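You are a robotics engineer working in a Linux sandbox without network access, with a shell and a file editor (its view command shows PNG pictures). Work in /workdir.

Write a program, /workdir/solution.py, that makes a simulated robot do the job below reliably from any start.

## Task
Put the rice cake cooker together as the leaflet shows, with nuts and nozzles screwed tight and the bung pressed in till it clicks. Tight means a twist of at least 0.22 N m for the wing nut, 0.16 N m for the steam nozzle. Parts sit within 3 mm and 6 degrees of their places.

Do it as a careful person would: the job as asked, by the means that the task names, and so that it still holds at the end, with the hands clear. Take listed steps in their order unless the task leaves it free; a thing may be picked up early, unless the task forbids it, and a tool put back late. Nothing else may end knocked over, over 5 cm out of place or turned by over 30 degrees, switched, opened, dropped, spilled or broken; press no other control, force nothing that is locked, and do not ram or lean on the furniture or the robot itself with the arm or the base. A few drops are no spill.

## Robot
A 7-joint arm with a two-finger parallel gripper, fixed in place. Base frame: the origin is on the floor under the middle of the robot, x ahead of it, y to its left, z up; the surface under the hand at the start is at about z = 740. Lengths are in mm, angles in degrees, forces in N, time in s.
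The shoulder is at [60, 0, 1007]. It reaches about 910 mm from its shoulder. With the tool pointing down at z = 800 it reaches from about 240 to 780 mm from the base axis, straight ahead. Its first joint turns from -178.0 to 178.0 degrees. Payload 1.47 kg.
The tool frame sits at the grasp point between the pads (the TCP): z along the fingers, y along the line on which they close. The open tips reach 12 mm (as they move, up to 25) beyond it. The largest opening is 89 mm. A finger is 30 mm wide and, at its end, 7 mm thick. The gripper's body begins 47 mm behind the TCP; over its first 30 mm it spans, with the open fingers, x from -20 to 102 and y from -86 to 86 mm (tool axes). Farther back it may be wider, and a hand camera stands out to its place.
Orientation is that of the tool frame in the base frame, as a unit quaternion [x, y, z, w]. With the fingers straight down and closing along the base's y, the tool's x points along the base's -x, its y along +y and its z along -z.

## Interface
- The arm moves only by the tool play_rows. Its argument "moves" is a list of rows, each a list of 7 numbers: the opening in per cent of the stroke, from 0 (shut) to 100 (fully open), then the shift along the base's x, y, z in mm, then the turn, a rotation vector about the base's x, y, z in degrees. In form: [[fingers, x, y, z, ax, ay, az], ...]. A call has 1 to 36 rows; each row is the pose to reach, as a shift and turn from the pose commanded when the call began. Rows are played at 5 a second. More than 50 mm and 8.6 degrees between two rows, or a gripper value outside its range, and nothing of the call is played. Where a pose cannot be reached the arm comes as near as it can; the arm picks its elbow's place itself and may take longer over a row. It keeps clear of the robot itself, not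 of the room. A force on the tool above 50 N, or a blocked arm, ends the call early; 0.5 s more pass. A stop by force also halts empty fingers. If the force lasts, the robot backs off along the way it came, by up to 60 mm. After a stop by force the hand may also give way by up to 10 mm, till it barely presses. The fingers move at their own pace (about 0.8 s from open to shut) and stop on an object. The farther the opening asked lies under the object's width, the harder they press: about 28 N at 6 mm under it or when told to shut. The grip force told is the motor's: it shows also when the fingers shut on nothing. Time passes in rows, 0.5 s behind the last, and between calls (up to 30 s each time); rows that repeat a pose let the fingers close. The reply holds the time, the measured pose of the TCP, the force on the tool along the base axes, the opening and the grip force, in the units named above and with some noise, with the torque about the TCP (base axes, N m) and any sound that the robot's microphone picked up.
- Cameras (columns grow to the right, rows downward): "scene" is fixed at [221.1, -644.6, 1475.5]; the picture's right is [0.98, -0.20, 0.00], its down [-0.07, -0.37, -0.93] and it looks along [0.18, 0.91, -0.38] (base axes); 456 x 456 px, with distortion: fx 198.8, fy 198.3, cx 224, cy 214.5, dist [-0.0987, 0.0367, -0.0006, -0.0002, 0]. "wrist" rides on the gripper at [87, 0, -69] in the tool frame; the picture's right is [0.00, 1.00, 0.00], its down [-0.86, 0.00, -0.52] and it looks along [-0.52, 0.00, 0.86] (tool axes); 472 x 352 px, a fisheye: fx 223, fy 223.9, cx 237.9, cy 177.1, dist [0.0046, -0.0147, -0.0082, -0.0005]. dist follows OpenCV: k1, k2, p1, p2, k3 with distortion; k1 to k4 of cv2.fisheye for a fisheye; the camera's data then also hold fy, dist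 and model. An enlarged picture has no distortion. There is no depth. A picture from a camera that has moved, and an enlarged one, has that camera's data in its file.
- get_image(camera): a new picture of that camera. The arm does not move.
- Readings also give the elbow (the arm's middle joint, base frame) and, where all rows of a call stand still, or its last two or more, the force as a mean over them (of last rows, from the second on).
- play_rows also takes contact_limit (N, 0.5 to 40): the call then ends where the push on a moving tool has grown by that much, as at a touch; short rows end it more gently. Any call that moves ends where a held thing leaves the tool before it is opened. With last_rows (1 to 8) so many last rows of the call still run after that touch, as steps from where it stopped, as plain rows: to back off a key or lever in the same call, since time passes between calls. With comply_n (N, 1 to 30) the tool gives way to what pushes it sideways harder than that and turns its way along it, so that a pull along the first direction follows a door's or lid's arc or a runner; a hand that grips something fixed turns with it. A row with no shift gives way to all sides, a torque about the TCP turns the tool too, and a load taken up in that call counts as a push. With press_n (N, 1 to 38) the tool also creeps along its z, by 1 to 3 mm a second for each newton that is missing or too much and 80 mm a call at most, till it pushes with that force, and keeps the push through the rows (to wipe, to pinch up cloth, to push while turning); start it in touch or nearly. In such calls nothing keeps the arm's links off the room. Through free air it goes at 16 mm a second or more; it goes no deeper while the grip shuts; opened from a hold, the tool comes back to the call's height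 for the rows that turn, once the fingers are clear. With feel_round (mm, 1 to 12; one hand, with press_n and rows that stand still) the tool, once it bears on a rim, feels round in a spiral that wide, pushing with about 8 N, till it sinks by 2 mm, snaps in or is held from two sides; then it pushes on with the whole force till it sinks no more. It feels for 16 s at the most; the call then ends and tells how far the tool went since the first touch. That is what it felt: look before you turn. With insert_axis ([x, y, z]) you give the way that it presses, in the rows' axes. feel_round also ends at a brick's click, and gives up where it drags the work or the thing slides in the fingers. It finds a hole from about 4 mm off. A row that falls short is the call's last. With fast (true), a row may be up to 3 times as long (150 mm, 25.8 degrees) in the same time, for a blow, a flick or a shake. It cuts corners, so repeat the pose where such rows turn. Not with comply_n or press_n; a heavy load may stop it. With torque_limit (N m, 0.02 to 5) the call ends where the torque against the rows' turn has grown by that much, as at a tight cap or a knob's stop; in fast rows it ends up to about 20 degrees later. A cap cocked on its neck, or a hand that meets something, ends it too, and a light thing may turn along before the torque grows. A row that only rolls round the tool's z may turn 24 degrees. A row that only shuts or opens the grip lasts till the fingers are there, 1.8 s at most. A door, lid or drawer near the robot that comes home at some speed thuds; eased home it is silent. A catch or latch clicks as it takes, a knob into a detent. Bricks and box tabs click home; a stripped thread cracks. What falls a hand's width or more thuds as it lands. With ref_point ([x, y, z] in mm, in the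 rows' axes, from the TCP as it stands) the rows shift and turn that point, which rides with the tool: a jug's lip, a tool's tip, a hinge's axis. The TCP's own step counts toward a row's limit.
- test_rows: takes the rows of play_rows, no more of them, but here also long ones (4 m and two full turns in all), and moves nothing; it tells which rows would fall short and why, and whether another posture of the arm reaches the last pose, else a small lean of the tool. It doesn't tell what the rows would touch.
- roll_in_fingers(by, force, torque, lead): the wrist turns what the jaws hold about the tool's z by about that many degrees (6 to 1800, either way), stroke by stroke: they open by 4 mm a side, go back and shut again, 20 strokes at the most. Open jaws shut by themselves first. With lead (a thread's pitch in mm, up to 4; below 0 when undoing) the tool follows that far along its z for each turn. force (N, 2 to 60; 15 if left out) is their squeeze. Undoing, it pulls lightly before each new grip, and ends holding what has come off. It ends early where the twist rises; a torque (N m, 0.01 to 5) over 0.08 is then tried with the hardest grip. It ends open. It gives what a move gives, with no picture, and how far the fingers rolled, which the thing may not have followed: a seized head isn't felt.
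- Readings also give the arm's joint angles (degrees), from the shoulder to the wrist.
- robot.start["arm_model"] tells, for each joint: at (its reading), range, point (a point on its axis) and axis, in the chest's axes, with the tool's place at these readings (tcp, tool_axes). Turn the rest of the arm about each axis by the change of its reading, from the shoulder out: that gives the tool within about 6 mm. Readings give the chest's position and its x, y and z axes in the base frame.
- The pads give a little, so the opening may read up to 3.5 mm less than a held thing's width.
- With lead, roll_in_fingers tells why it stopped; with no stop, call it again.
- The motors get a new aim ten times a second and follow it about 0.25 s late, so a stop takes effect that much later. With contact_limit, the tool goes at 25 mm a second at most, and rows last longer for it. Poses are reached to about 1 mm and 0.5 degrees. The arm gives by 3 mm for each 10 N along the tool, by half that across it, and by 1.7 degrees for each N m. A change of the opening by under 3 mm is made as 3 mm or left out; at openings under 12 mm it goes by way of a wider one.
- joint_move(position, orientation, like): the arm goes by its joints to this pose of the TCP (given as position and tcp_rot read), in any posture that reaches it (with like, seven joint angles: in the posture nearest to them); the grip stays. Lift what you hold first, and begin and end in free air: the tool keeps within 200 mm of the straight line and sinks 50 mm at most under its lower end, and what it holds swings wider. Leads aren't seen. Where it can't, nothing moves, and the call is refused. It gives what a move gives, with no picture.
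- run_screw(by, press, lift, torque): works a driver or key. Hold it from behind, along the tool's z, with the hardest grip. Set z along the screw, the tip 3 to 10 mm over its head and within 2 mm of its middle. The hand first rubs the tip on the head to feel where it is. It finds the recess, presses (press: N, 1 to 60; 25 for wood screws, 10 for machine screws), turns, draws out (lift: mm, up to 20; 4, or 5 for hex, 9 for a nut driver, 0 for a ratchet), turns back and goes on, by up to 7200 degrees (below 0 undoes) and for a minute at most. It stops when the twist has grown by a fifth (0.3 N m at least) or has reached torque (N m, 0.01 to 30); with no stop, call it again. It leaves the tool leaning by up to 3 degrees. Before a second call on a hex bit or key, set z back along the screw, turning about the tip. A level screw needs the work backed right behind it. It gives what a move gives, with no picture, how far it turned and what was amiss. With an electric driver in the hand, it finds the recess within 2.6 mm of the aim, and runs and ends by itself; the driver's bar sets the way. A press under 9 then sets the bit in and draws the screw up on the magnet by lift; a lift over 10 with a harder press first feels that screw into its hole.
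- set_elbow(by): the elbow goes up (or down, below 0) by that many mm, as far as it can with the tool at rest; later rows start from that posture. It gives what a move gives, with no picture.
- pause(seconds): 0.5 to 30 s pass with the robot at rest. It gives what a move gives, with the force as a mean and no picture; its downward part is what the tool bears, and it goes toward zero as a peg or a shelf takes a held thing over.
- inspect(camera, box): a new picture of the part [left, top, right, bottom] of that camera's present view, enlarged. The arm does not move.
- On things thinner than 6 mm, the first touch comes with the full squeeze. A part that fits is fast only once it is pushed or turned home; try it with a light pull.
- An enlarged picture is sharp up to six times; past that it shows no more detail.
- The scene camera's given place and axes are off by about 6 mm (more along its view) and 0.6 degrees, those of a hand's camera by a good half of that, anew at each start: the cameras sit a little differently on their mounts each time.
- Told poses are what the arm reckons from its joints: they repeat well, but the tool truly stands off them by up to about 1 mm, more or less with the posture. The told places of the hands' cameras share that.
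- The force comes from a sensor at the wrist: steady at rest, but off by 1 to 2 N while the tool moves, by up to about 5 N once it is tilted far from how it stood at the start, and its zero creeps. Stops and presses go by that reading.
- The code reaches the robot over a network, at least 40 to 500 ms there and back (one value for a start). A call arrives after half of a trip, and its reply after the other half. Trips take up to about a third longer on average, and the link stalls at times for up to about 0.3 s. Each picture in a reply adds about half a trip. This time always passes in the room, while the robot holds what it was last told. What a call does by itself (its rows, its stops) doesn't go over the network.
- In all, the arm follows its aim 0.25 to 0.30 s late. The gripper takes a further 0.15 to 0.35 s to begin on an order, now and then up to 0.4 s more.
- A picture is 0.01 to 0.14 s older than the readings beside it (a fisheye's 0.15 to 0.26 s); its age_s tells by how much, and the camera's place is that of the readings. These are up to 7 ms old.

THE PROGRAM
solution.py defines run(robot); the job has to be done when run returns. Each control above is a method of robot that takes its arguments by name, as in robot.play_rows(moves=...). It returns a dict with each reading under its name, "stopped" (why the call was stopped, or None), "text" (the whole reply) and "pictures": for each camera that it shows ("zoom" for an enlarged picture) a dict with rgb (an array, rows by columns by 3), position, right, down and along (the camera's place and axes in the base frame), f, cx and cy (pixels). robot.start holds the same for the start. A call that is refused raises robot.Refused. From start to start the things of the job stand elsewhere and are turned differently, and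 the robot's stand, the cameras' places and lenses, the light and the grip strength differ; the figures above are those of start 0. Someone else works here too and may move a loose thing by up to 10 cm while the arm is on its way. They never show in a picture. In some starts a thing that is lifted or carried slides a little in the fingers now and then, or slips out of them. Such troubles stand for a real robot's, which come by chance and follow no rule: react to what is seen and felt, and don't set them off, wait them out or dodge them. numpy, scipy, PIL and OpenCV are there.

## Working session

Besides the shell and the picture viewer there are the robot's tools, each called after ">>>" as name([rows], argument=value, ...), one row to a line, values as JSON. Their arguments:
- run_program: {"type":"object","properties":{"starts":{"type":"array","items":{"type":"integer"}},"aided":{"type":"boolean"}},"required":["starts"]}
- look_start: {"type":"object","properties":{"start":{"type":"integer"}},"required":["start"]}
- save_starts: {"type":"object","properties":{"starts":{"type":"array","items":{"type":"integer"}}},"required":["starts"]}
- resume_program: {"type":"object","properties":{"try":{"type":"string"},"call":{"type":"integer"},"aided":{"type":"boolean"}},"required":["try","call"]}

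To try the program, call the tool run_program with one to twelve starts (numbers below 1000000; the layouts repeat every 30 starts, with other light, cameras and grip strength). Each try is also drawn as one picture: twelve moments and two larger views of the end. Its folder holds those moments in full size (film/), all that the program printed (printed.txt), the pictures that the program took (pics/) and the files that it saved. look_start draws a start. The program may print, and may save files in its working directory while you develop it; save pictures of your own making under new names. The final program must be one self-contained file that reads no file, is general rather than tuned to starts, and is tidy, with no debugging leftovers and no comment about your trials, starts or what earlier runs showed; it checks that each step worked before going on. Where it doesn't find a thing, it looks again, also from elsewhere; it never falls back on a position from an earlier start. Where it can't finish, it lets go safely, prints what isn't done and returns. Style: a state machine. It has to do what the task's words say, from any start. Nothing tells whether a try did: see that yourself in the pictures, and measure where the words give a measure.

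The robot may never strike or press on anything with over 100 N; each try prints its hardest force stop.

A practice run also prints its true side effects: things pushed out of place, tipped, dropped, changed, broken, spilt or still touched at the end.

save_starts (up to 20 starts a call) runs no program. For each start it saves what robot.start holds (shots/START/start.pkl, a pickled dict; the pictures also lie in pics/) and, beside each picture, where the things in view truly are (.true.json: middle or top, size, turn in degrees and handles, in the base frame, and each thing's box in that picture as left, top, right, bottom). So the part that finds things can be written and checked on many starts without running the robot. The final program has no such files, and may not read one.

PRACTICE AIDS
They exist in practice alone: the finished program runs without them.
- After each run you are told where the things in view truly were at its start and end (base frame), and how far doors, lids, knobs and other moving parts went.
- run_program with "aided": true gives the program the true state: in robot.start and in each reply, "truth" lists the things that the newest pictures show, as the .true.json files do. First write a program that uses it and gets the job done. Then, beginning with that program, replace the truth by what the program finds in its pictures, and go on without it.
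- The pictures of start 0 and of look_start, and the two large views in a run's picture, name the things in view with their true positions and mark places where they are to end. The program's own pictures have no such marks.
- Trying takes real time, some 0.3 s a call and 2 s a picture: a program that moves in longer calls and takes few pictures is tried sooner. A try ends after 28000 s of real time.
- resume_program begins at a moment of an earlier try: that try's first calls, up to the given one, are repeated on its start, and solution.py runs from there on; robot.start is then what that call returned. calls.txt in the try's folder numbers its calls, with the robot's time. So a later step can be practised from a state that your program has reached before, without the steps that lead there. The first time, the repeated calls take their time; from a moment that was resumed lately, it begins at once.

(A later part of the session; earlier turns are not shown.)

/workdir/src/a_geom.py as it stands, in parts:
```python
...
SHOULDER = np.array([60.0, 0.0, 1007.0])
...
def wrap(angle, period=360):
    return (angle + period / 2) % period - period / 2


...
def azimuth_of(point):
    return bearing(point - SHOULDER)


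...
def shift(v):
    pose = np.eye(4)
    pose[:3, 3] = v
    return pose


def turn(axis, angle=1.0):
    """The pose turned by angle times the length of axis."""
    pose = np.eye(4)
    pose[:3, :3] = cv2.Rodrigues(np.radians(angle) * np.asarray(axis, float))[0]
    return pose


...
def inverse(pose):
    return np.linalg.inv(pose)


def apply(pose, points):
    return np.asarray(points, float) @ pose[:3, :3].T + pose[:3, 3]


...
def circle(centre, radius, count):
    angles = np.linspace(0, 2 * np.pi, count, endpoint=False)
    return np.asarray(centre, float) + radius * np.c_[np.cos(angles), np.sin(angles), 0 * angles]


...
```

>>> run_program(starts=[16,17,18,19], aided=true)

```text
start 16: the program ran to its end; ended at 43 s after 27 calls; force stops 0; side effects: none; picture: runs/030_start16/film.png
truly, at the start (base frame, mm): cooker drum middle [415.0, 348.0, 800.0], turned -45.0 degrees; splash plate middle [655.0, 256.0, 786.0], turned -46.0 degrees; sealing ring middle [550.0, 87.0, 744.0], turned 46.0 degrees; cooker lid middle [252.0, 640.0, 755.0], turned 46.0 degrees; bamboo tube middle [234.0, 394.0, 795.0], turned -60.0 degrees; bamboo tube middle [97.0, 612.0, 795.0], turned -20.0 degrees; bamboo tube middle [202.0, 463.0, 795.0], turned -73.0 degrees; wing nut middle [247.0, 306.0, 748.0], turned 64.0 degrees; wing nut middle [321.0, 489.0, 748.0], turned 113.0 degrees; steam nozzle middle [313.0, 236.0, 751.0], turned -171.0 degrees; steam nozzle middle [159.0, 547.0, 751.0], turned -85.0 degrees; steam nozzle middle [132.0, 444.0, 751.0], turned 175.0 degrees; filler bung middle [761.0, 208.0, 755.0], turned -117.0 degrees
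truly, at the end (base frame, mm): cooker drum middle [415.0, 348.0, 800.0], turned -45.0 degrees; splash plate middle [655.0, 256.0, 786.0], turned -46.0 degrees; sealing ring middle [550.0, 87.0, 744.0], turned 46.0 degrees; cooker lid middle [252.0, 640.0, 755.0], turned 46.0 degrees; bamboo tube middle [234.0, 394.0, 795.0], turned -60.0 degrees; bamboo tube middle [97.0, 612.0, 795.0], turned -20.0 degrees; bamboo tube middle [202.0, 463.0, 795.0], turned -73.0 degrees; wing nut middle [247.0, 306.0, 748.0], turned 64.0 degrees; wing nut middle [321.0, 489.0, 748.0], turned 113.0 degrees; steam nozzle middle [313.0, 236.0, 751.0], turned -171.0 degrees; steam nozzle middle [159.0, 547.0, 751.0], turned -85.0 degrees; steam nozzle middle [132.0, 444.0, 751.0], turned 175.0 degrees; filler bung middle [761.0, 208.0, 755.0], turned -117.0 degrees

start 17: the program ran to its end; ended at 33 s after 27 calls; force stops 0; side effects: none; picture: runs/030_start17/film.png
truly, at the start (base frame, mm): cooker drum middle [524.0, 399.0, 800.0], turned 40.0 degrees; splash plate middle [696.0, 270.0, 786.0], turned -54.0 degrees; sealing ring middle [575.0, 71.0, 744.0], turned 16.0 degrees; cooker lid middle [343.0, 650.0, 755.0], turned -123.0 degrees; bamboo tube middle [134.0, 471.0, 795.0], turned -58.0 degrees; bamboo tube middle [162.0, 587.0, 795.0], turned 51.0 degrees; bamboo tube middle [266.0, 395.0, 795.0], turned -136.0 degrees; wing nut middle [171.0, 506.0, 748.0], turned 144.0 degrees; wing nut middle [370.0, 174.0, 748.0], turned -30.0 degrees; steam nozzle middle [243.0, 531.0, 751.0], turned 33.0 degrees; steam nozzle middle [384.0, 246.0, 751.0], turned -116.0 degrees; steam nozzle middle [301.0, 324.0, 751.0], turned -95.0 degrees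; filler bung middle [798.0, 132.0, 755.0], turned 94.0 degrees
truly, at the end (base frame, mm): cooker drum middle [524.0, 399.0, 800.0], turned 40.0 degrees; splash plate middle [696.0, 270.0, 786.0], turned -54.0 degrees; sealing ring middle [575.0, 71.0, 744.0], turned 16.0 degrees; cooker lid middle [343.0, 650.0, 755.0], turned -123.0 degrees; bamboo tube middle [134.0, 471.0, 795.0], turned -58.0 degrees; bamboo tube middle [162.0, 587.0, 795.0], turned 51.0 degrees; bamboo tube middle [266.0, 395.0, 795.0], turned -136.0 degrees; wing nut middle [171.0, 506.0, 748.0], turned 144.0 degrees; wing nut middle [370.0, 174.0, 748.0], turned -30.0 degrees; steam nozzle middle [243.0, 531.0, 751.0], turned 33.0 degrees; steam nozzle middle [384.0, 246.0, 751.0], turned -116.0 degrees; steam nozzle middle [301.0, 324.0, 751.0], turned -95.0 degrees; filler bung middle [798.0, 132.0, 755.0], turned 94.0 degrees

start 18: the program ran to its end; ended at 30 s after 25 calls; force stops 0; side effects: none; picture: runs/030_start18/film.png
truly, at the start (base frame, mm): cooker drum middle [435.0, 59.0, 800.0], turned -99.0 degrees; splash plate middle [571.0, -217.0, 786.0], turned 152.0 degrees; sealing ring middle [355.0, -195.0, 744.0], turned -90.0 degrees; cooker lid middle [567.0, 372.0, 755.0], turned 62.0 degrees; bamboo tube middle [359.0, 353.0, 795.0], turned 68.0 degrees; bamboo tube middle [375.0, 473.0, 795.0], turned 157.0 degrees; bamboo tube middle [266.0, 443.0, 795.0], turned -176.0 degrees; wing nut middle [265.0, 100.0, 748.0], turned 86.0 degrees; wing nut middle [270.0, 10.0, 748.0], turned 19.0 degrees; steam nozzle middle [373.0, 256.0, 751.0], turned 1.0 degrees; steam nozzle middle [270.0, 272.0, 751.0], turned -124.0 degrees; steam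 nozzle middle [403.0, -321.0, 751.0], turned 70.0 degrees; filler bung middle [604.0, -347.0, 755.0], turned 155.0 degrees
truly, at the end (base frame, mm): cooker drum middle [435.0, 59.0, 800.0], turned -99.0 degrees; splash plate middle [571.0, -217.0, 786.0], turned 152.0 degrees; sealing ring middle [355.0, -195.0, 744.0], turned -90.0 degrees; cooker lid middle [567.0, 372.0, 755.0], turned 62.0 degrees; bamboo tube middle [359.0, 353.0, 795.0], turned 68.0 degrees; bamboo tube middle [375.0, 473.0, 795.0], turned 157.0 degrees; bamboo tube middle [266.0, 443.0, 795.0], turned -176.0 degrees; wing nut middle [265.0, 100.0, 748.0], turned 86.0 degrees; wing nut middle [270.0, 10.0, 748.0], turned 19.0 degrees; steam nozzle middle [373.0, 256.0, 751.0], turned 1.0 degrees; steam nozzle middle [270.0, 272.0, 751.0], turned -124.0 degrees; steam nozzle middle [403.0, -321.0, 751.0], turned 70.0 degrees; filler bung middle [604.0, -347.0, 755.0], turned 155.0 degrees
no ik [356.75632763  46.68966221 945.31876793]

start 19: the program ran to its end; ended at 37 s after 27 calls; force stops 0; side effects: none; picture: runs/030_start19/film.png
truly, at the start (base frame, mm): cooker drum middle [403.0, 476.0, 800.0], turned -45.0 degrees; splash plate middle [613.0, 381.0, 786.0], turned 55.0 degrees; sealing ring middle [535.0, 156.0, 744.0], turned 90.0 degrees; cooker lid middle [287.0, 810.0, 755.0], turned 133.0 degrees; bamboo tube middle [77.0, 524.0, 795.0], turned -141.0 degrees; bamboo tube middle [228.0, 568.0, 795.0], turned -12.0 degrees; bamboo tube middle [159.0, 711.0, 795.0], turned -169.0 degrees; wing nut middle [311.0, 222.0, 748.0], turned 126.0 degrees; wing nut middle [183.0, 630.0, 748.0], turned 122.0 degrees; steam nozzle middle [92.0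, 609.0, 751.0], turned 148.0 degrees; steam nozzle middle [313.0, 358.0, 751.0], turned -17.0 degrees; steam nozzle middle [339.0, 306.0, 751.0], turned -48.0 degrees; filler bung middle [687.0, 268.0, 755.0], turned -84.0 degrees
truly, at the end (base frame, mm): cooker drum middle [403.0, 476.0, 800.0], turned -45.0 degrees; splash plate middle [613.0, 381.0, 786.0], turned 55.0 degrees; sealing ring middle [535.0, 156.0, 744.0], turned 90.0 degrees; cooker lid middle [287.0, 810.0, 755.0], turned 133.0 degrees; bamboo tube middle [77.0, 524.0, 795.0], turned -141.0 degrees; bamboo tube middle [228.0, 568.0, 795.0], turned -12.0 degrees; bamboo tube middle [159.0, 711.0, 795.0], turned -169.0 degrees; wing nut middle [311.0, 222.0, 748.0], turned 126.0 degrees; wing nut middle [183.0, 630.0, 748.0], turned 122.0 degrees; steam nozzle middle [92.0, 609.0, 751.0], turned 148.0 degrees; steam nozzle middle [313.0, 358.0, 751.0], turned -17.0 degrees; steam nozzle middle [339.0, 306.0, 751.0], turned -48.0 degrees; filler bung middle [687.0, 268.0, 755.0], turned -84.0 degrees
```

```bash
cd /workdir; cat > tmp/ld.py <<'E'
import pickle,glob,cv2,numpy as np
def load(s):
    f=[x for r in('028','029','030') for x in glob.glob(f'/workdir/runs/{r}_start{s}/log.pkl')][0]
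    d=pickle.load(open(f,'rb'));T={}
    for l in d['log']:
        l['pic']['rgb']=cv2.imdecode(l['pic']['rgb'],1)
        for t in l['reply'].get('truth',[]): T[(t['name'],tuple(np.round(np.array(t['centre'])/1000,1)),t['yaw']//20)]=t
    TT=[]
    for l in d['log']:
        for t in l['reply'].get('truth',[]):
            if not any(u['name']==t['name'] and np.linalg.norm(np.subtract(u['centre'],t['centre']))<12 for u in TT): TT.append(t)
    d['truth']=TT
    return d
def grid(ims,cols):
    ims=list(ims);h=max(i.shape[0] for i in ims);w=max(i.shape[1] for i in ims)
    ims=[cv2.copyMakeBorder(i,0,h-i.shape[0],0,w-i.shape[1],cv2.BORDER_CONSTANT) for i in ims]
    while len(ims)%cols: ims.append(np.zeros_like(ims[0]))
    return np.vstack([np.hstack(ims[r:r+cols]) for r in range(0,len(ims),cols)])
E
python - <<'E'
import sys;sys.path.insert(0,'/workdir/tmp')
from ld import *
d=load(7);print(len(d['truth']),[len(load(s)['truth']) for s in range(20)])
cv2.imwrite('/workdir/tmp/a.png',grid([l['pic']['rgb'][:,:,::-1] for l in d['log']],4))
print({k:v for k,v in d['log'][1]['pic'].items() if k!='rgb'})
E
```

```text
14 [14, 14, 14, 14, 14, 14, 14, 14, 14, 13, 14, 14, 14, 14, 14, 14, 14, 14, 14, 14]
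{'position': array([ 237.3, -487.4, 1229.4]), 'right': array([-9.403e-01, -3.403e-01, -7.000e-04]), 'down': array([-0.3403,  0.9403,  0.0044]), 'along': array([-9.0e-04,  4.4e-03, -1.0e+00]), 'f': 213.1, 'cx': 235.6, 'cy': 276.7, 'age_s': 0.211}
```

View /workdir/tmp/a.png

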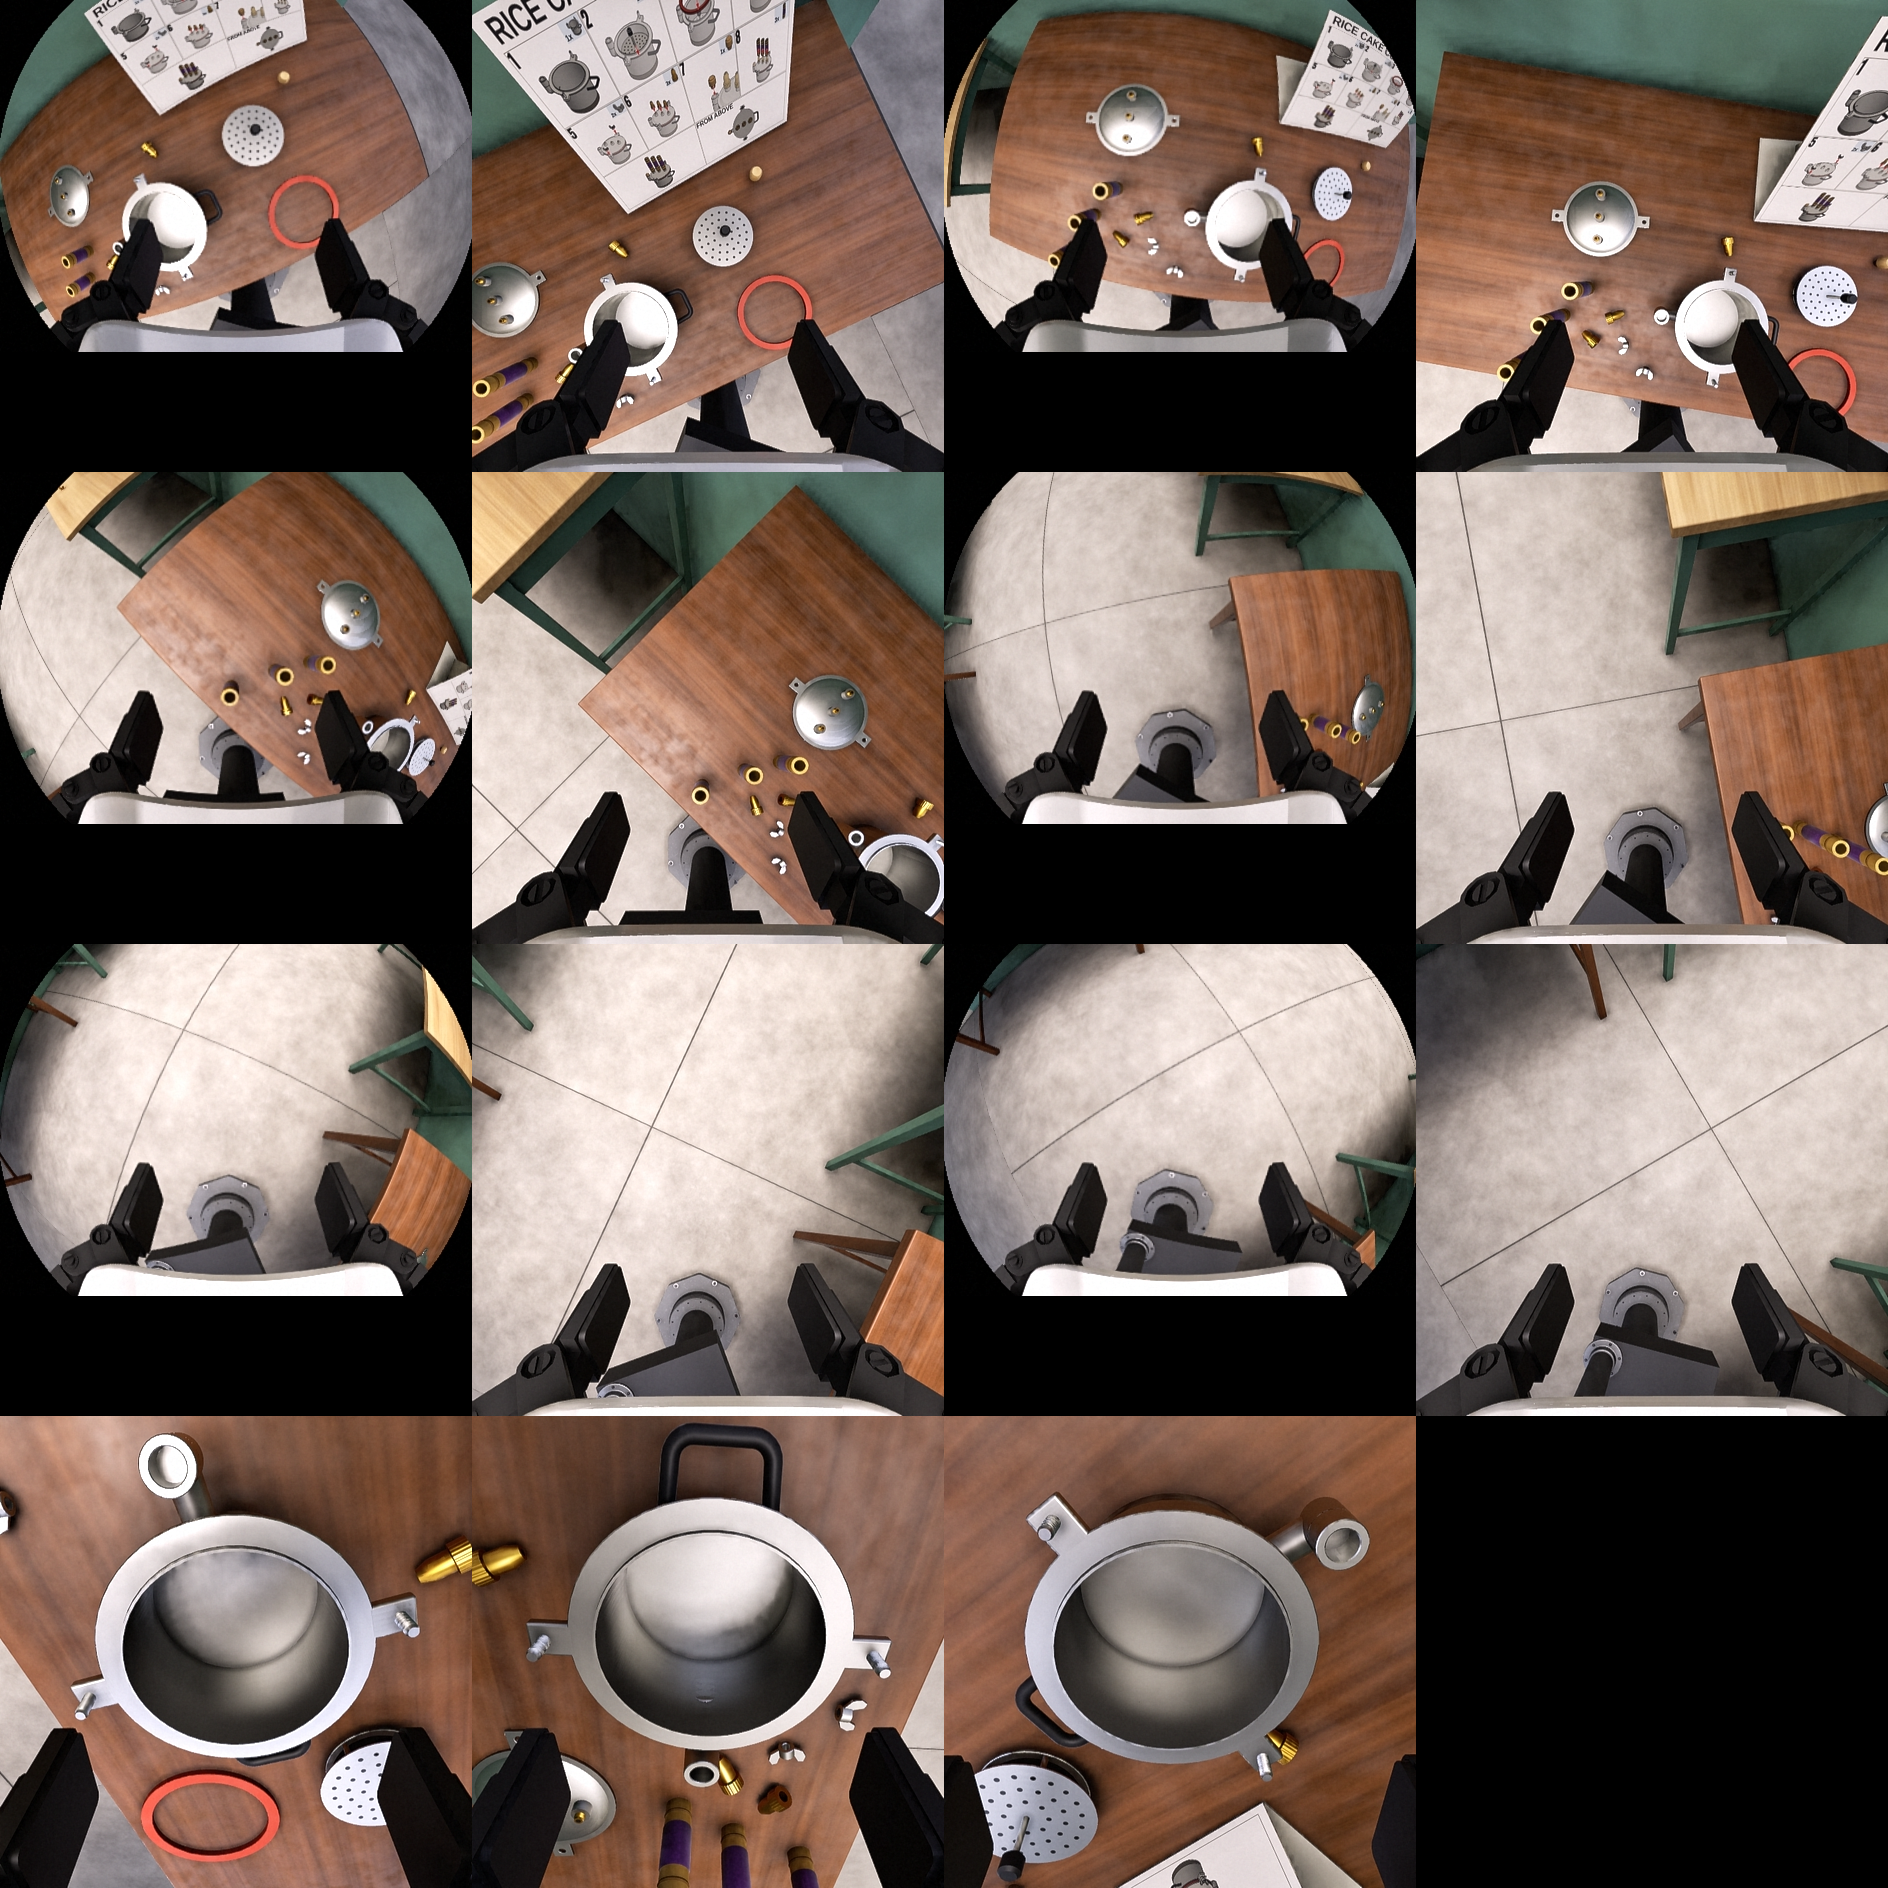

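```bash
cd /workdir; cat > tmp/s1.py <<'E'
import sys;sys.path.insert(0,'/workdir/tmp')
from ld import *
exec(open('/workdir/src/a_geom.py').read())
for s in range(20):
    d=load(s)
    L=[t for t in d['truth'] if t['name'] not in('cooker drum','splash plate','sealing ring','cooker lid','bamboo tube','wing nut','steam nozzle','filler bung')]
    if not L: continue
    l=L[0];T=inverse(shift(l['centre'])@turn(Z,l['yaw']))
    g=lambda n:np.round(apply(T,[t['centre'] for t in d['truth'] if t['name']==n][0])[:2])
    print(s,l['name'],l['centre'],l['size'],l['yaw'],l['tilt'],'plate',g('splash plate'),'drum',g('cooker drum'),'bung',g('filler bung'),'robot',np.round(apply(T,SHOULDER)[:2]))
E
python tmp/s1.py
```

```text
0 cooker leaflet [915.0, 468.0, 873.0] [420.0, 193.0, 265.0] -44.0 0 plate [  43. -246.] drum [-257. -288.] bung [ -82. -361.] robot [-290. -931.]
1 cooker leaflet [813.0, -156.0, 873.0] [420.0, 193.0, 265.0] -86.0 0 plate [  19. -220.] drum [-223. -291.] bung [ 168. -284.] robot [-208. -740.]
2 cooker leaflet [795.0, 506.0, 873.0] [420.0, 193.0, 265.0] -43.0 0 plate [ -75. -227.] drum [-318. -319.] bung [ 103. -220.] robot [-192. -871.]
3 cooker leaflet [840.0, 477.0, 873.0] [420.0, 193.0, 265.0] -55.0 0 plate [  51. -242.] drum [-148. -359.] bung [ 235. -333.] robot [ -57. -913.]
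4 cooker leaflet [756.0, -128.0, 873.0] [420.0, 193.0, 265.0] -82.0 0 plate [ -78. -197.] drum [-288. -248.] bung [  75. -274.] robot [-224. -671.]
5 cooker leaflet [732.0, 445.0, 873.0] [420.0, 193.0, 265.0] -40.0 0 plate [ -48. -200.] drum [-285. -282.] bung [ 128. -238.] robot [-229. -773.]
6 cooker leaflet [821.0, 365.0, 873.0] [420.0, 193.0, 265.0] -51.0 0 plate [-122. -215.] drum [-351. -252.] bung [  53. -268.] robot [-195. -821.]
7 cooker leaflet [397.0, -785.0, 873.0] [420.0, 193.0, 265.0] -130.0 0 plate [ -51. -253.] drum [-298. -325.] bung [  83. -168.] robot [-385. -763.]
8 cooker leaflet [872.0, 418.0, 873.0] [420.0, 193.0, 265.0] -42.0 0 plate [ -94. -274.] drum [-319. -313.] bung [ -76. -419.] robot [-324. -854.]
10 cooker leaflet [856.0, 463.0, 873.0] [420.0, 193.0, 265.0] -47.0 0 plate [   0. -205.] drum [-261. -313.] bung [ 167. -338.] robot [-204. -898.]
11 cooker leaflet [884.0, 383.0, 873.0] [420.0, 193.0, 265.0] -44.0 0 plate [ -15. -231.] drum [-263. -351.] bung [ 173. -236.] robot [-327. -848.]
12 cooker leaflet [808.0, -399.0, 873.0] [420.0, 193.0, 265.0] -95.0 0 plate [ -64. -211.] drum [-298. -335.] bung [-268. -161.] robot [-332. -780.]
13 cooker leaflet [809.0, 491.0, 873.0] [420.0, 193.0, 265.0] -46.0 0 plate [  -1. -211.] drum [-221. -383.] bung [ 129. -279.] robot [-167. -880.]
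14 cooker leaflet [851.0, 548.0, 873.0] [420.0, 193.0, 265.0] -45.0 0 plate [ -30. -230.] drum [-279. -362.] bung [ 100. -312.] robot [-172. -947.]
15 cooker leaflet [836.0, -196.0, 873.0] [420.0, 193.0, 265.0] -83.0 0 plate [ -43. -223.] drum [-339. -307.] bung [ 115. -210.] robot [-289. -746.]
16 cooker leaflet [826.0, 394.0, 873.0] [420.0, 193.0, 265.0] -46.0 0 plate [ -20. -219.] drum [-252. -328.] bung [  89. -176.] robot [-249. -825.]
17 cooker leaflet [884.0, 444.0, 873.0] [420.0, 193.0, 265.0] -35.0 0 plate [ -54. -250.] drum [-269. -243.] bung [ 109. -305.] robot [-420. -836.]
18 cooker leaflet [777.0, -222.0, 873.0] [420.0, 193.0, 265.0] -88.0 0 plate [ -12. -206.] drum [-293. -332.] bung [ 119. -177.] robot [-247. -709.]
19 cooker leaflet [836.0, 493.0, 873.0] [420.0, 193.0, 265.0] -55.0 0 plate [ -36. -247.] drum [-234. -364.] bung [  99. -251.] robot [ -41. -918.]
```

```bash
cd /workdir; cat > tmp/s2.py <<'E'
import sys;sys.path.insert(0,'/workdir/tmp')
from ld import *
exec(open('/workdir/src/a_geom.py').read())
def proj(p,X):
    d=np.atleast_2d(X)-p['position'];z=d@p['along']
    return np.c_[p['cx']+p['f']*(d@p['right'])/z,p['cy']+p['f']*(d@p['down'])/z]
ims=[];crops=[]
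for s in range(20):
    d=load(s)
    for name in('wing nut','steam nozzle','filler bung'):
      for t in d['truth']:
        if t['name']!=name: continue
        best=min([l for l in d['log'] if l['tag']=='survey2'],key=lambda l:abs(wrap(azimuth_of(np.array(t['centre']))-azimuth_of(l['pic']['position']))))
        u=proj(best['pic'],np.array(t['centre']))[0]
        c=cv2.getRectSubPix(np.ascontiguousarray(best['pic']['rgb'][:,:,::-1]),(36,36),tuple(u))
        crops.append(cv2.resize(c,None,fx=3,fy=3,interpolation=cv2.INTER_CUBIC))
    while len(crops)%6: crops.append(crops[-1]*0)
    dr=[t for t in d['truth'] if t['name']=='cooker drum'][0]
    best=min([l for l in d['log'] if l['tag']=='survey2'],key=lambda l:abs(wrap(azimuth_of(np.array(dr['centre']))-azimuth_of(l['pic']['position']))))
    ims.append(cv2.resize(best['pic']['rgb'][:,:,::-1],None,fx=.8,fy=.8,interpolation=cv2.INTER_AREA))
cv2.imwrite('tmp/a.png',grid(crops,18));cv2.imwrite('tmp/b.png',grid(ims,5))
E
python tmp/s2.py
```

```text
(no output)
```

View /workdir/tmp/a.png

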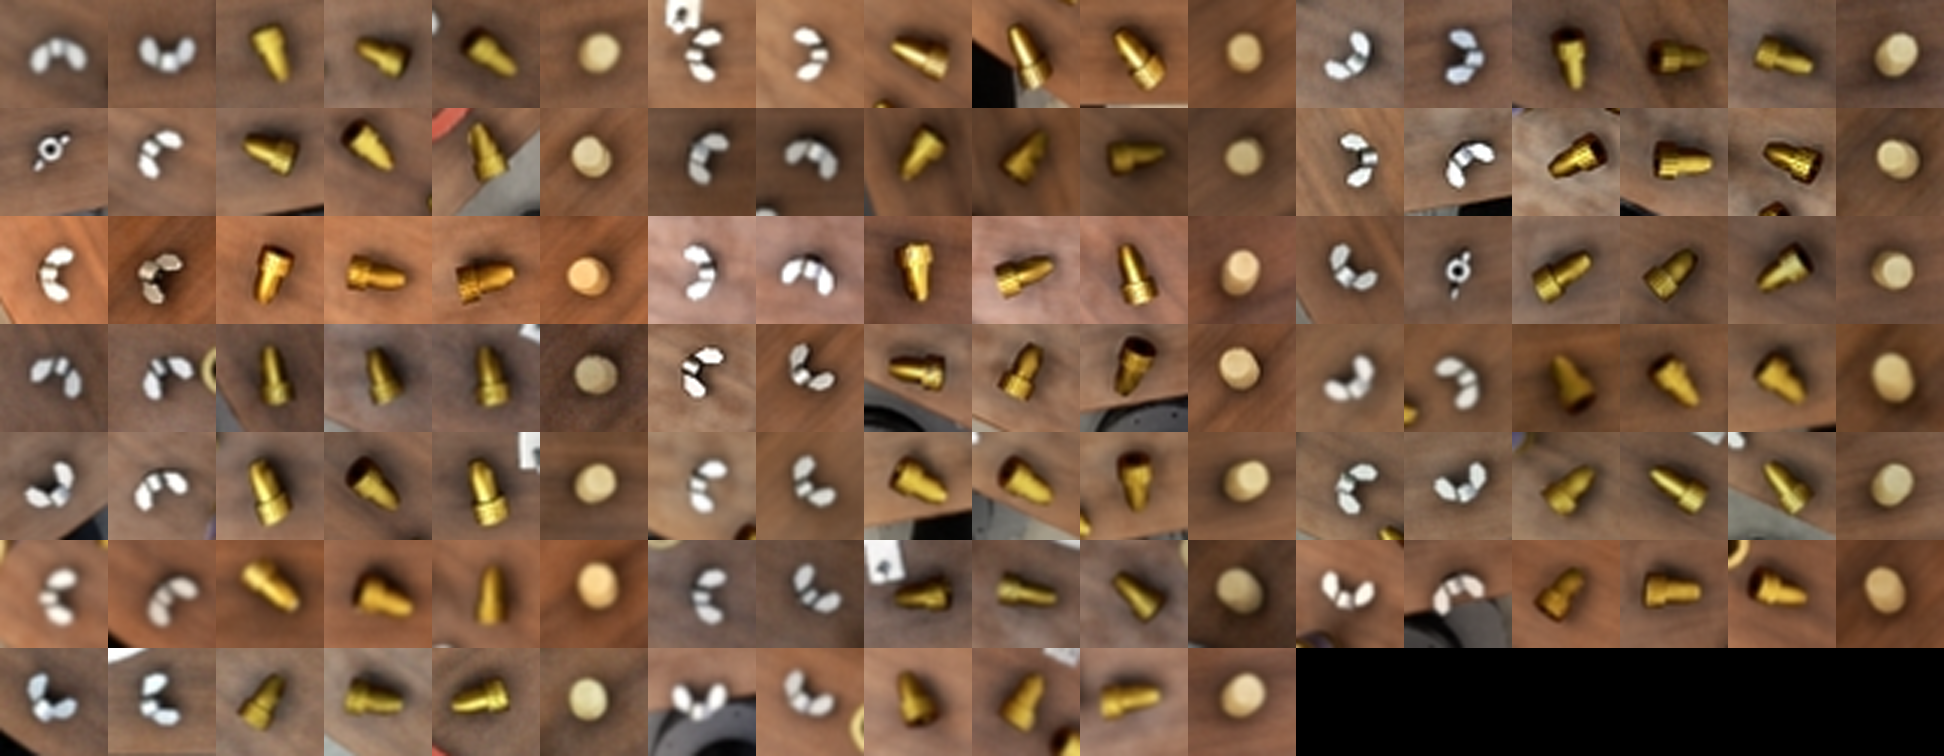

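View /workdir/tmp/b.png

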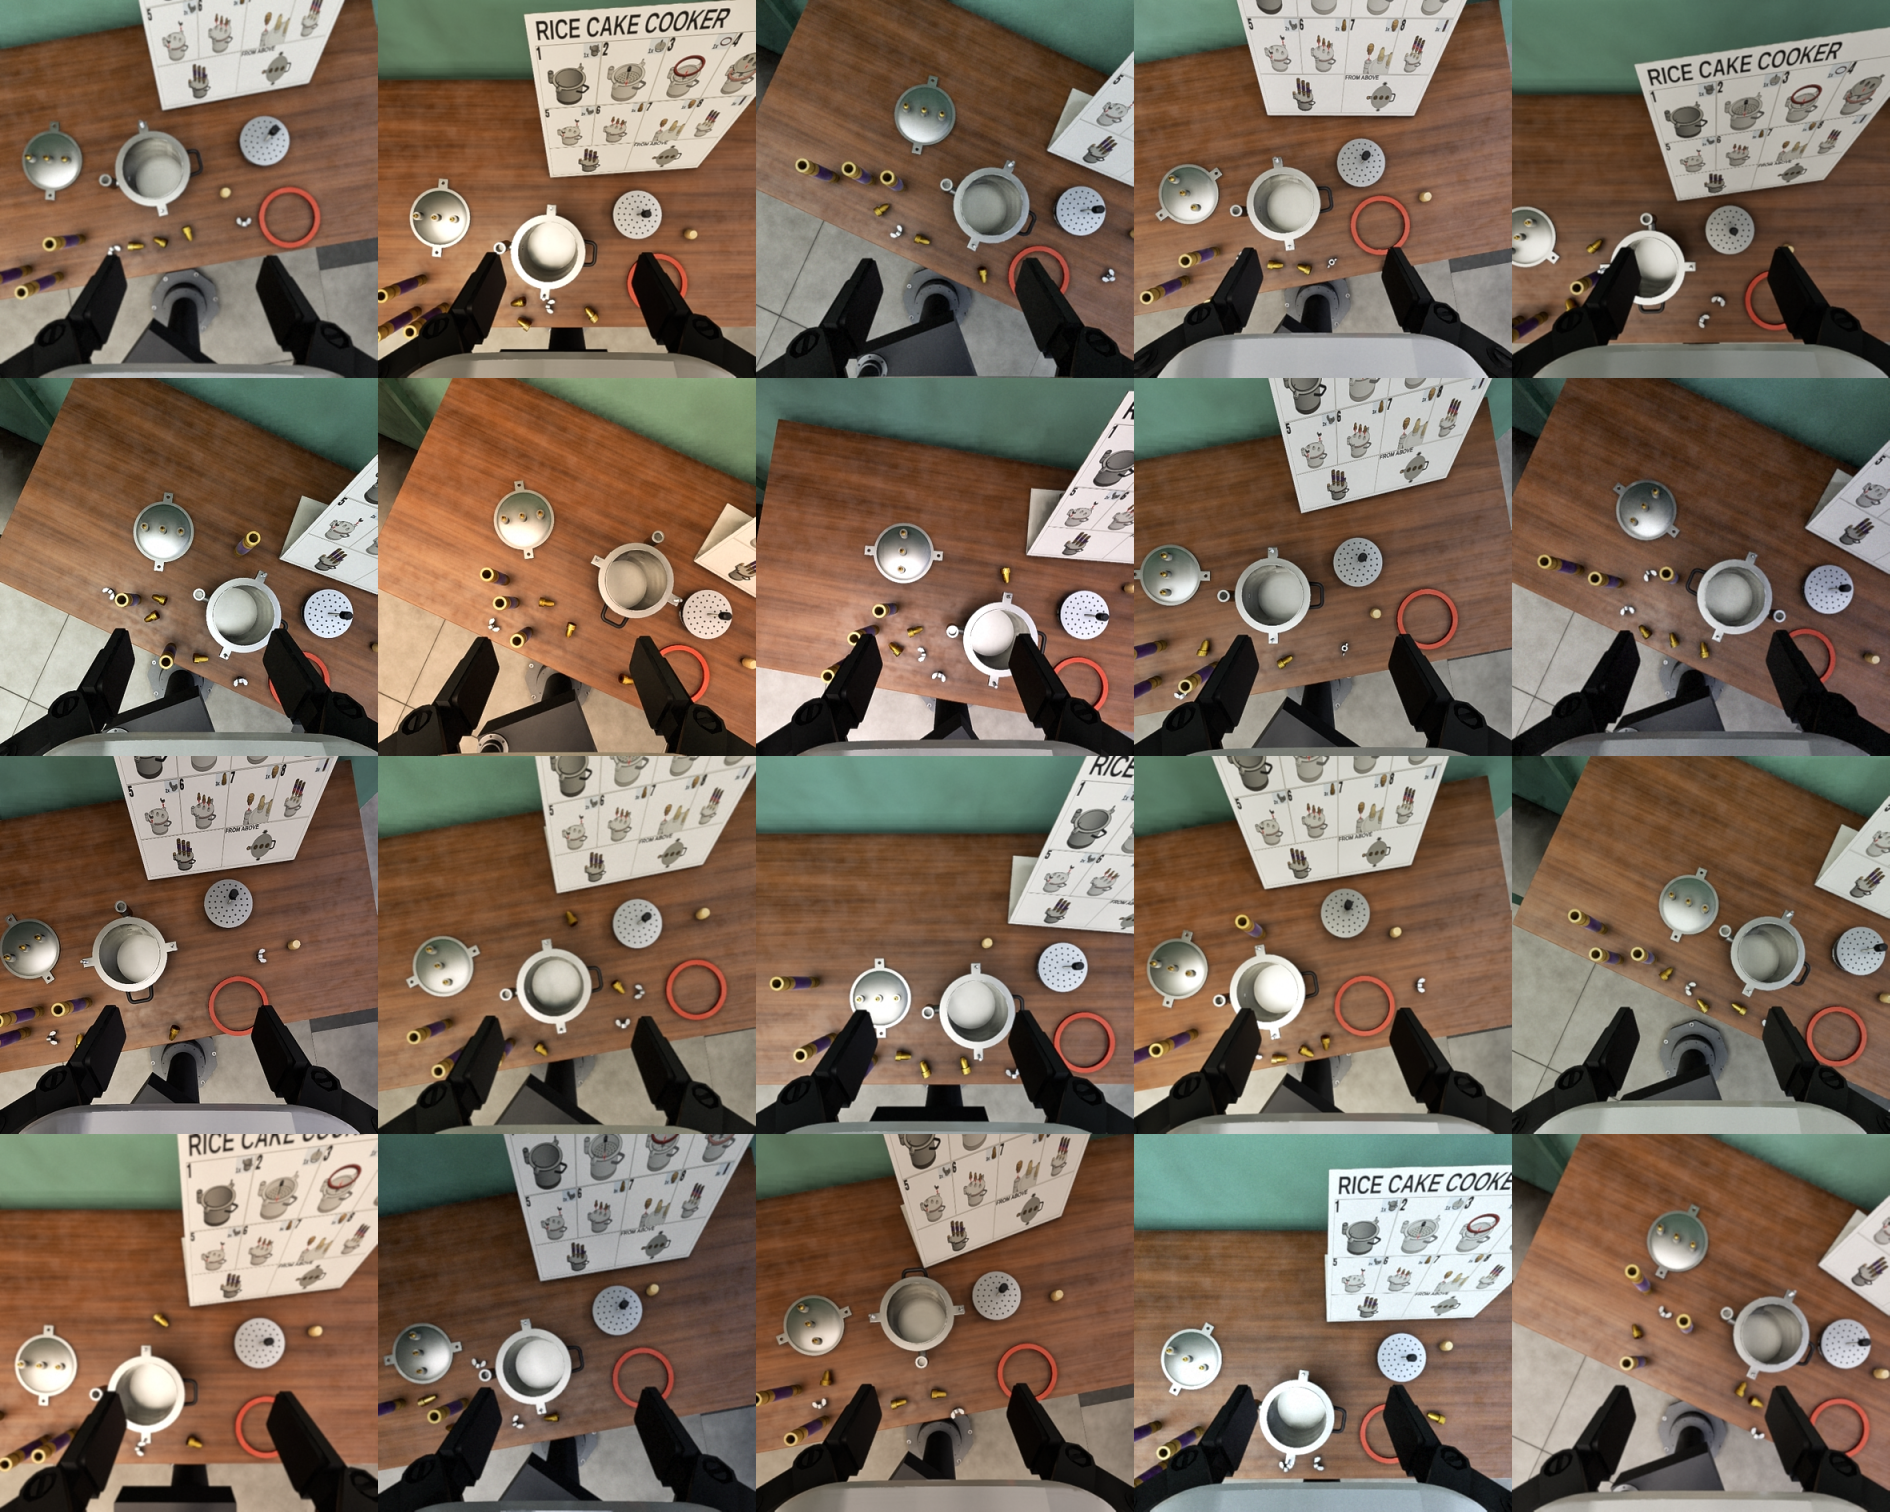

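```bash
cd /workdir; cat > tmp/s3.py <<'E'
import sys;sys.path.insert(0,'/workdir/tmp')
from ld import *
exec(open('/workdir/src/a_geom.py').read())
def proj(p,X):
    d=np.atleast_2d(X)-p['position'];z=d@p['along']
    return np.c_[p['cx']+p['f']*(d@p['right'])/z,p['cy']+p['f']*(d@p['down'])/z]
def tones(rgb):
    L=np.log(cv2.GaussianBlur(rgb.astype(np.float32),(0,0),0.8)+6)
    t=np.dstack([L[...,0]-L[...,1],L[...,2]-L[...,1],L[...,1]])
    m=(t[...,0]>.2)&(t[...,0]<.85)&(t[...,1]<-.08)&(t[...,1]>-.75)&(t[...,2]>3.3)
    w=np.median(t[m],0)
    return t-w,w
C={};W=[]
for s in range(20):
    d=load(s)
    for t in d['truth']:
        c=np.array(t['centre']);n=t['name']
        best=min([l for l in d['log'] if l['tag']=='survey2'],key=lambda l:abs(wrap(azimuth_of(c)-azimuth_of(l['pic']['position']))))
        p=best['pic'];T,w=tones(p['rgb'])
        if n=='cooker drum': W.append(w)
        def add(k,P):
            u=proj(p,P).astype(np.float32);ok=(u[:,1]<310)&(u[:,1]>0)&(u[:,0]>0)&(u[:,0]<470)|((abs(u[:,0]-236)<50)&(u[:,1]<420)&(u[:,1]>0))
            if ok.any(): C.setdefault(k,[]).append(cv2.remap(T,u[ok,:1],u[ok,1:],1)[:,0])
        at=lambda z:[c[0],c[1],z]
        if n=='sealing ring': add(n,circle(at(748),77,40));add('wood',circle(at(740),45,40))
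        if n=='cooker drum': add(n,circle(at(839),77,40))
        if n=='cooker lid': add(n,circle(at(746),68,40));add('wood',circle(at(740),130,40))
        if n=='splash plate': add(n,circle(at(772),55,40))
        if n=='bamboo tube': add(n,circle(at(850),12.3,12));add('bore',circle(at(850),3,6))
        if n=='steam nozzle': add(n,circle(at(752),5,12))
        if n=='filler bung': add(n,circle(at(768),6,12))
        if n=='wing nut' and t['tilt']>45: R=shift(c)@turn(Z,t['yaw']);add(n,apply(R,[[14,-4,0],[-14,-4,0]]))
        if n=='cooker leaflet': R=shift(c)@turn(Z,t['yaw']);add(n,apply(R,[[x,-80,-105] for x in range(-190,190,20)]))
print(np.round(np.percentile(W,[0,50,100],axis=0),2))
im=np.full((900,1800,3),255,np.uint8)
cols=[(0,0,0),(255,0,0),(0,0,255),(0,160,0),(0,180,255),(255,0,255),(200,200,0),(0,255,0),(120,120,120),(0,80,160),(160,0,80)]
for (k,v),col in zip(C.items(),cols):
    v=np.vstack(v);print(k,*[np.round(np.percentile(v[:,i],[2,10,50,90,98]),2) for i in range(3)])
E
python tmp/s3.py
```

```text
[[ 0.26 -0.46  4.2 ]
 [ 0.34 -0.31  4.48]
 [ 0.49 -0.23  4.64]]
cooker drum [-0.41 -0.38 -0.35 -0.32 -0.28] [0.21 0.22 0.28 0.34 0.37] [0.45 0.56 0.88 1.1  1.22]
splash plate [-0.38 -0.37 -0.34 -0.32 -0.3 ] [0.2  0.21 0.26 0.31 0.33] [0.25 0.46 0.67 0.87 0.93]
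sealing ring [0.28 0.32 0.4  0.48 0.51] [0.03 0.04 0.07 0.12 0.14] [-0.16 -0.02  0.08  0.17  0.27]
wood [-0.12 -0.08 -0.02  0.03  0.06] [-0.15 -0.06  0.03  0.09  0.13] [-0.2  -0.08  0.1   0.3   0.42]
cooker lid [-0.58 -0.52 -0.4  -0.36 -0.33] [0.15 0.2  0.3  0.38 0.4 ] [-0.24 -0.05  0.51  1.07  1.16]
bamboo tube [-0.35 -0.3  -0.24 -0.15 -0.  ] [-0.57 -0.29 -0.04  0.08  0.14] [-0.92  0.06  0.69  0.86  0.95]
bore [-0.27 -0.1   0.07  0.17  0.22] [-0.96 -0.85 -0.58 -0.22 -0.01] [-1.88 -1.68 -1.17 -0.52  0.48]
wing nut [-0.46 -0.41 -0.34 -0.27 -0.2 ] [0.21 0.22 0.31 0.39 0.45] [0.21 0.58 0.95 1.08 1.2 ]
steam nozzle [-0.34 -0.26 -0.15 -0.02  0.11] [-1.15 -0.91 -0.56 -0.29 -0.02] [-0.69 -0.2   0.44  0.81  0.94]
filler bung [-0.28 -0.27 -0.24 -0.19 -0.16] [-0.1  -0.07 -0.    0.05  0.08] [0.43 0.68 0.82 0.9  0.96]
cooker leaflet [-0.36 -0.34 -0.32 -0.3  -0.28] [0.18 0.21 0.25 0.29 0.3 ] [0.02 0.33 0.89 0.96 1.  ]
```

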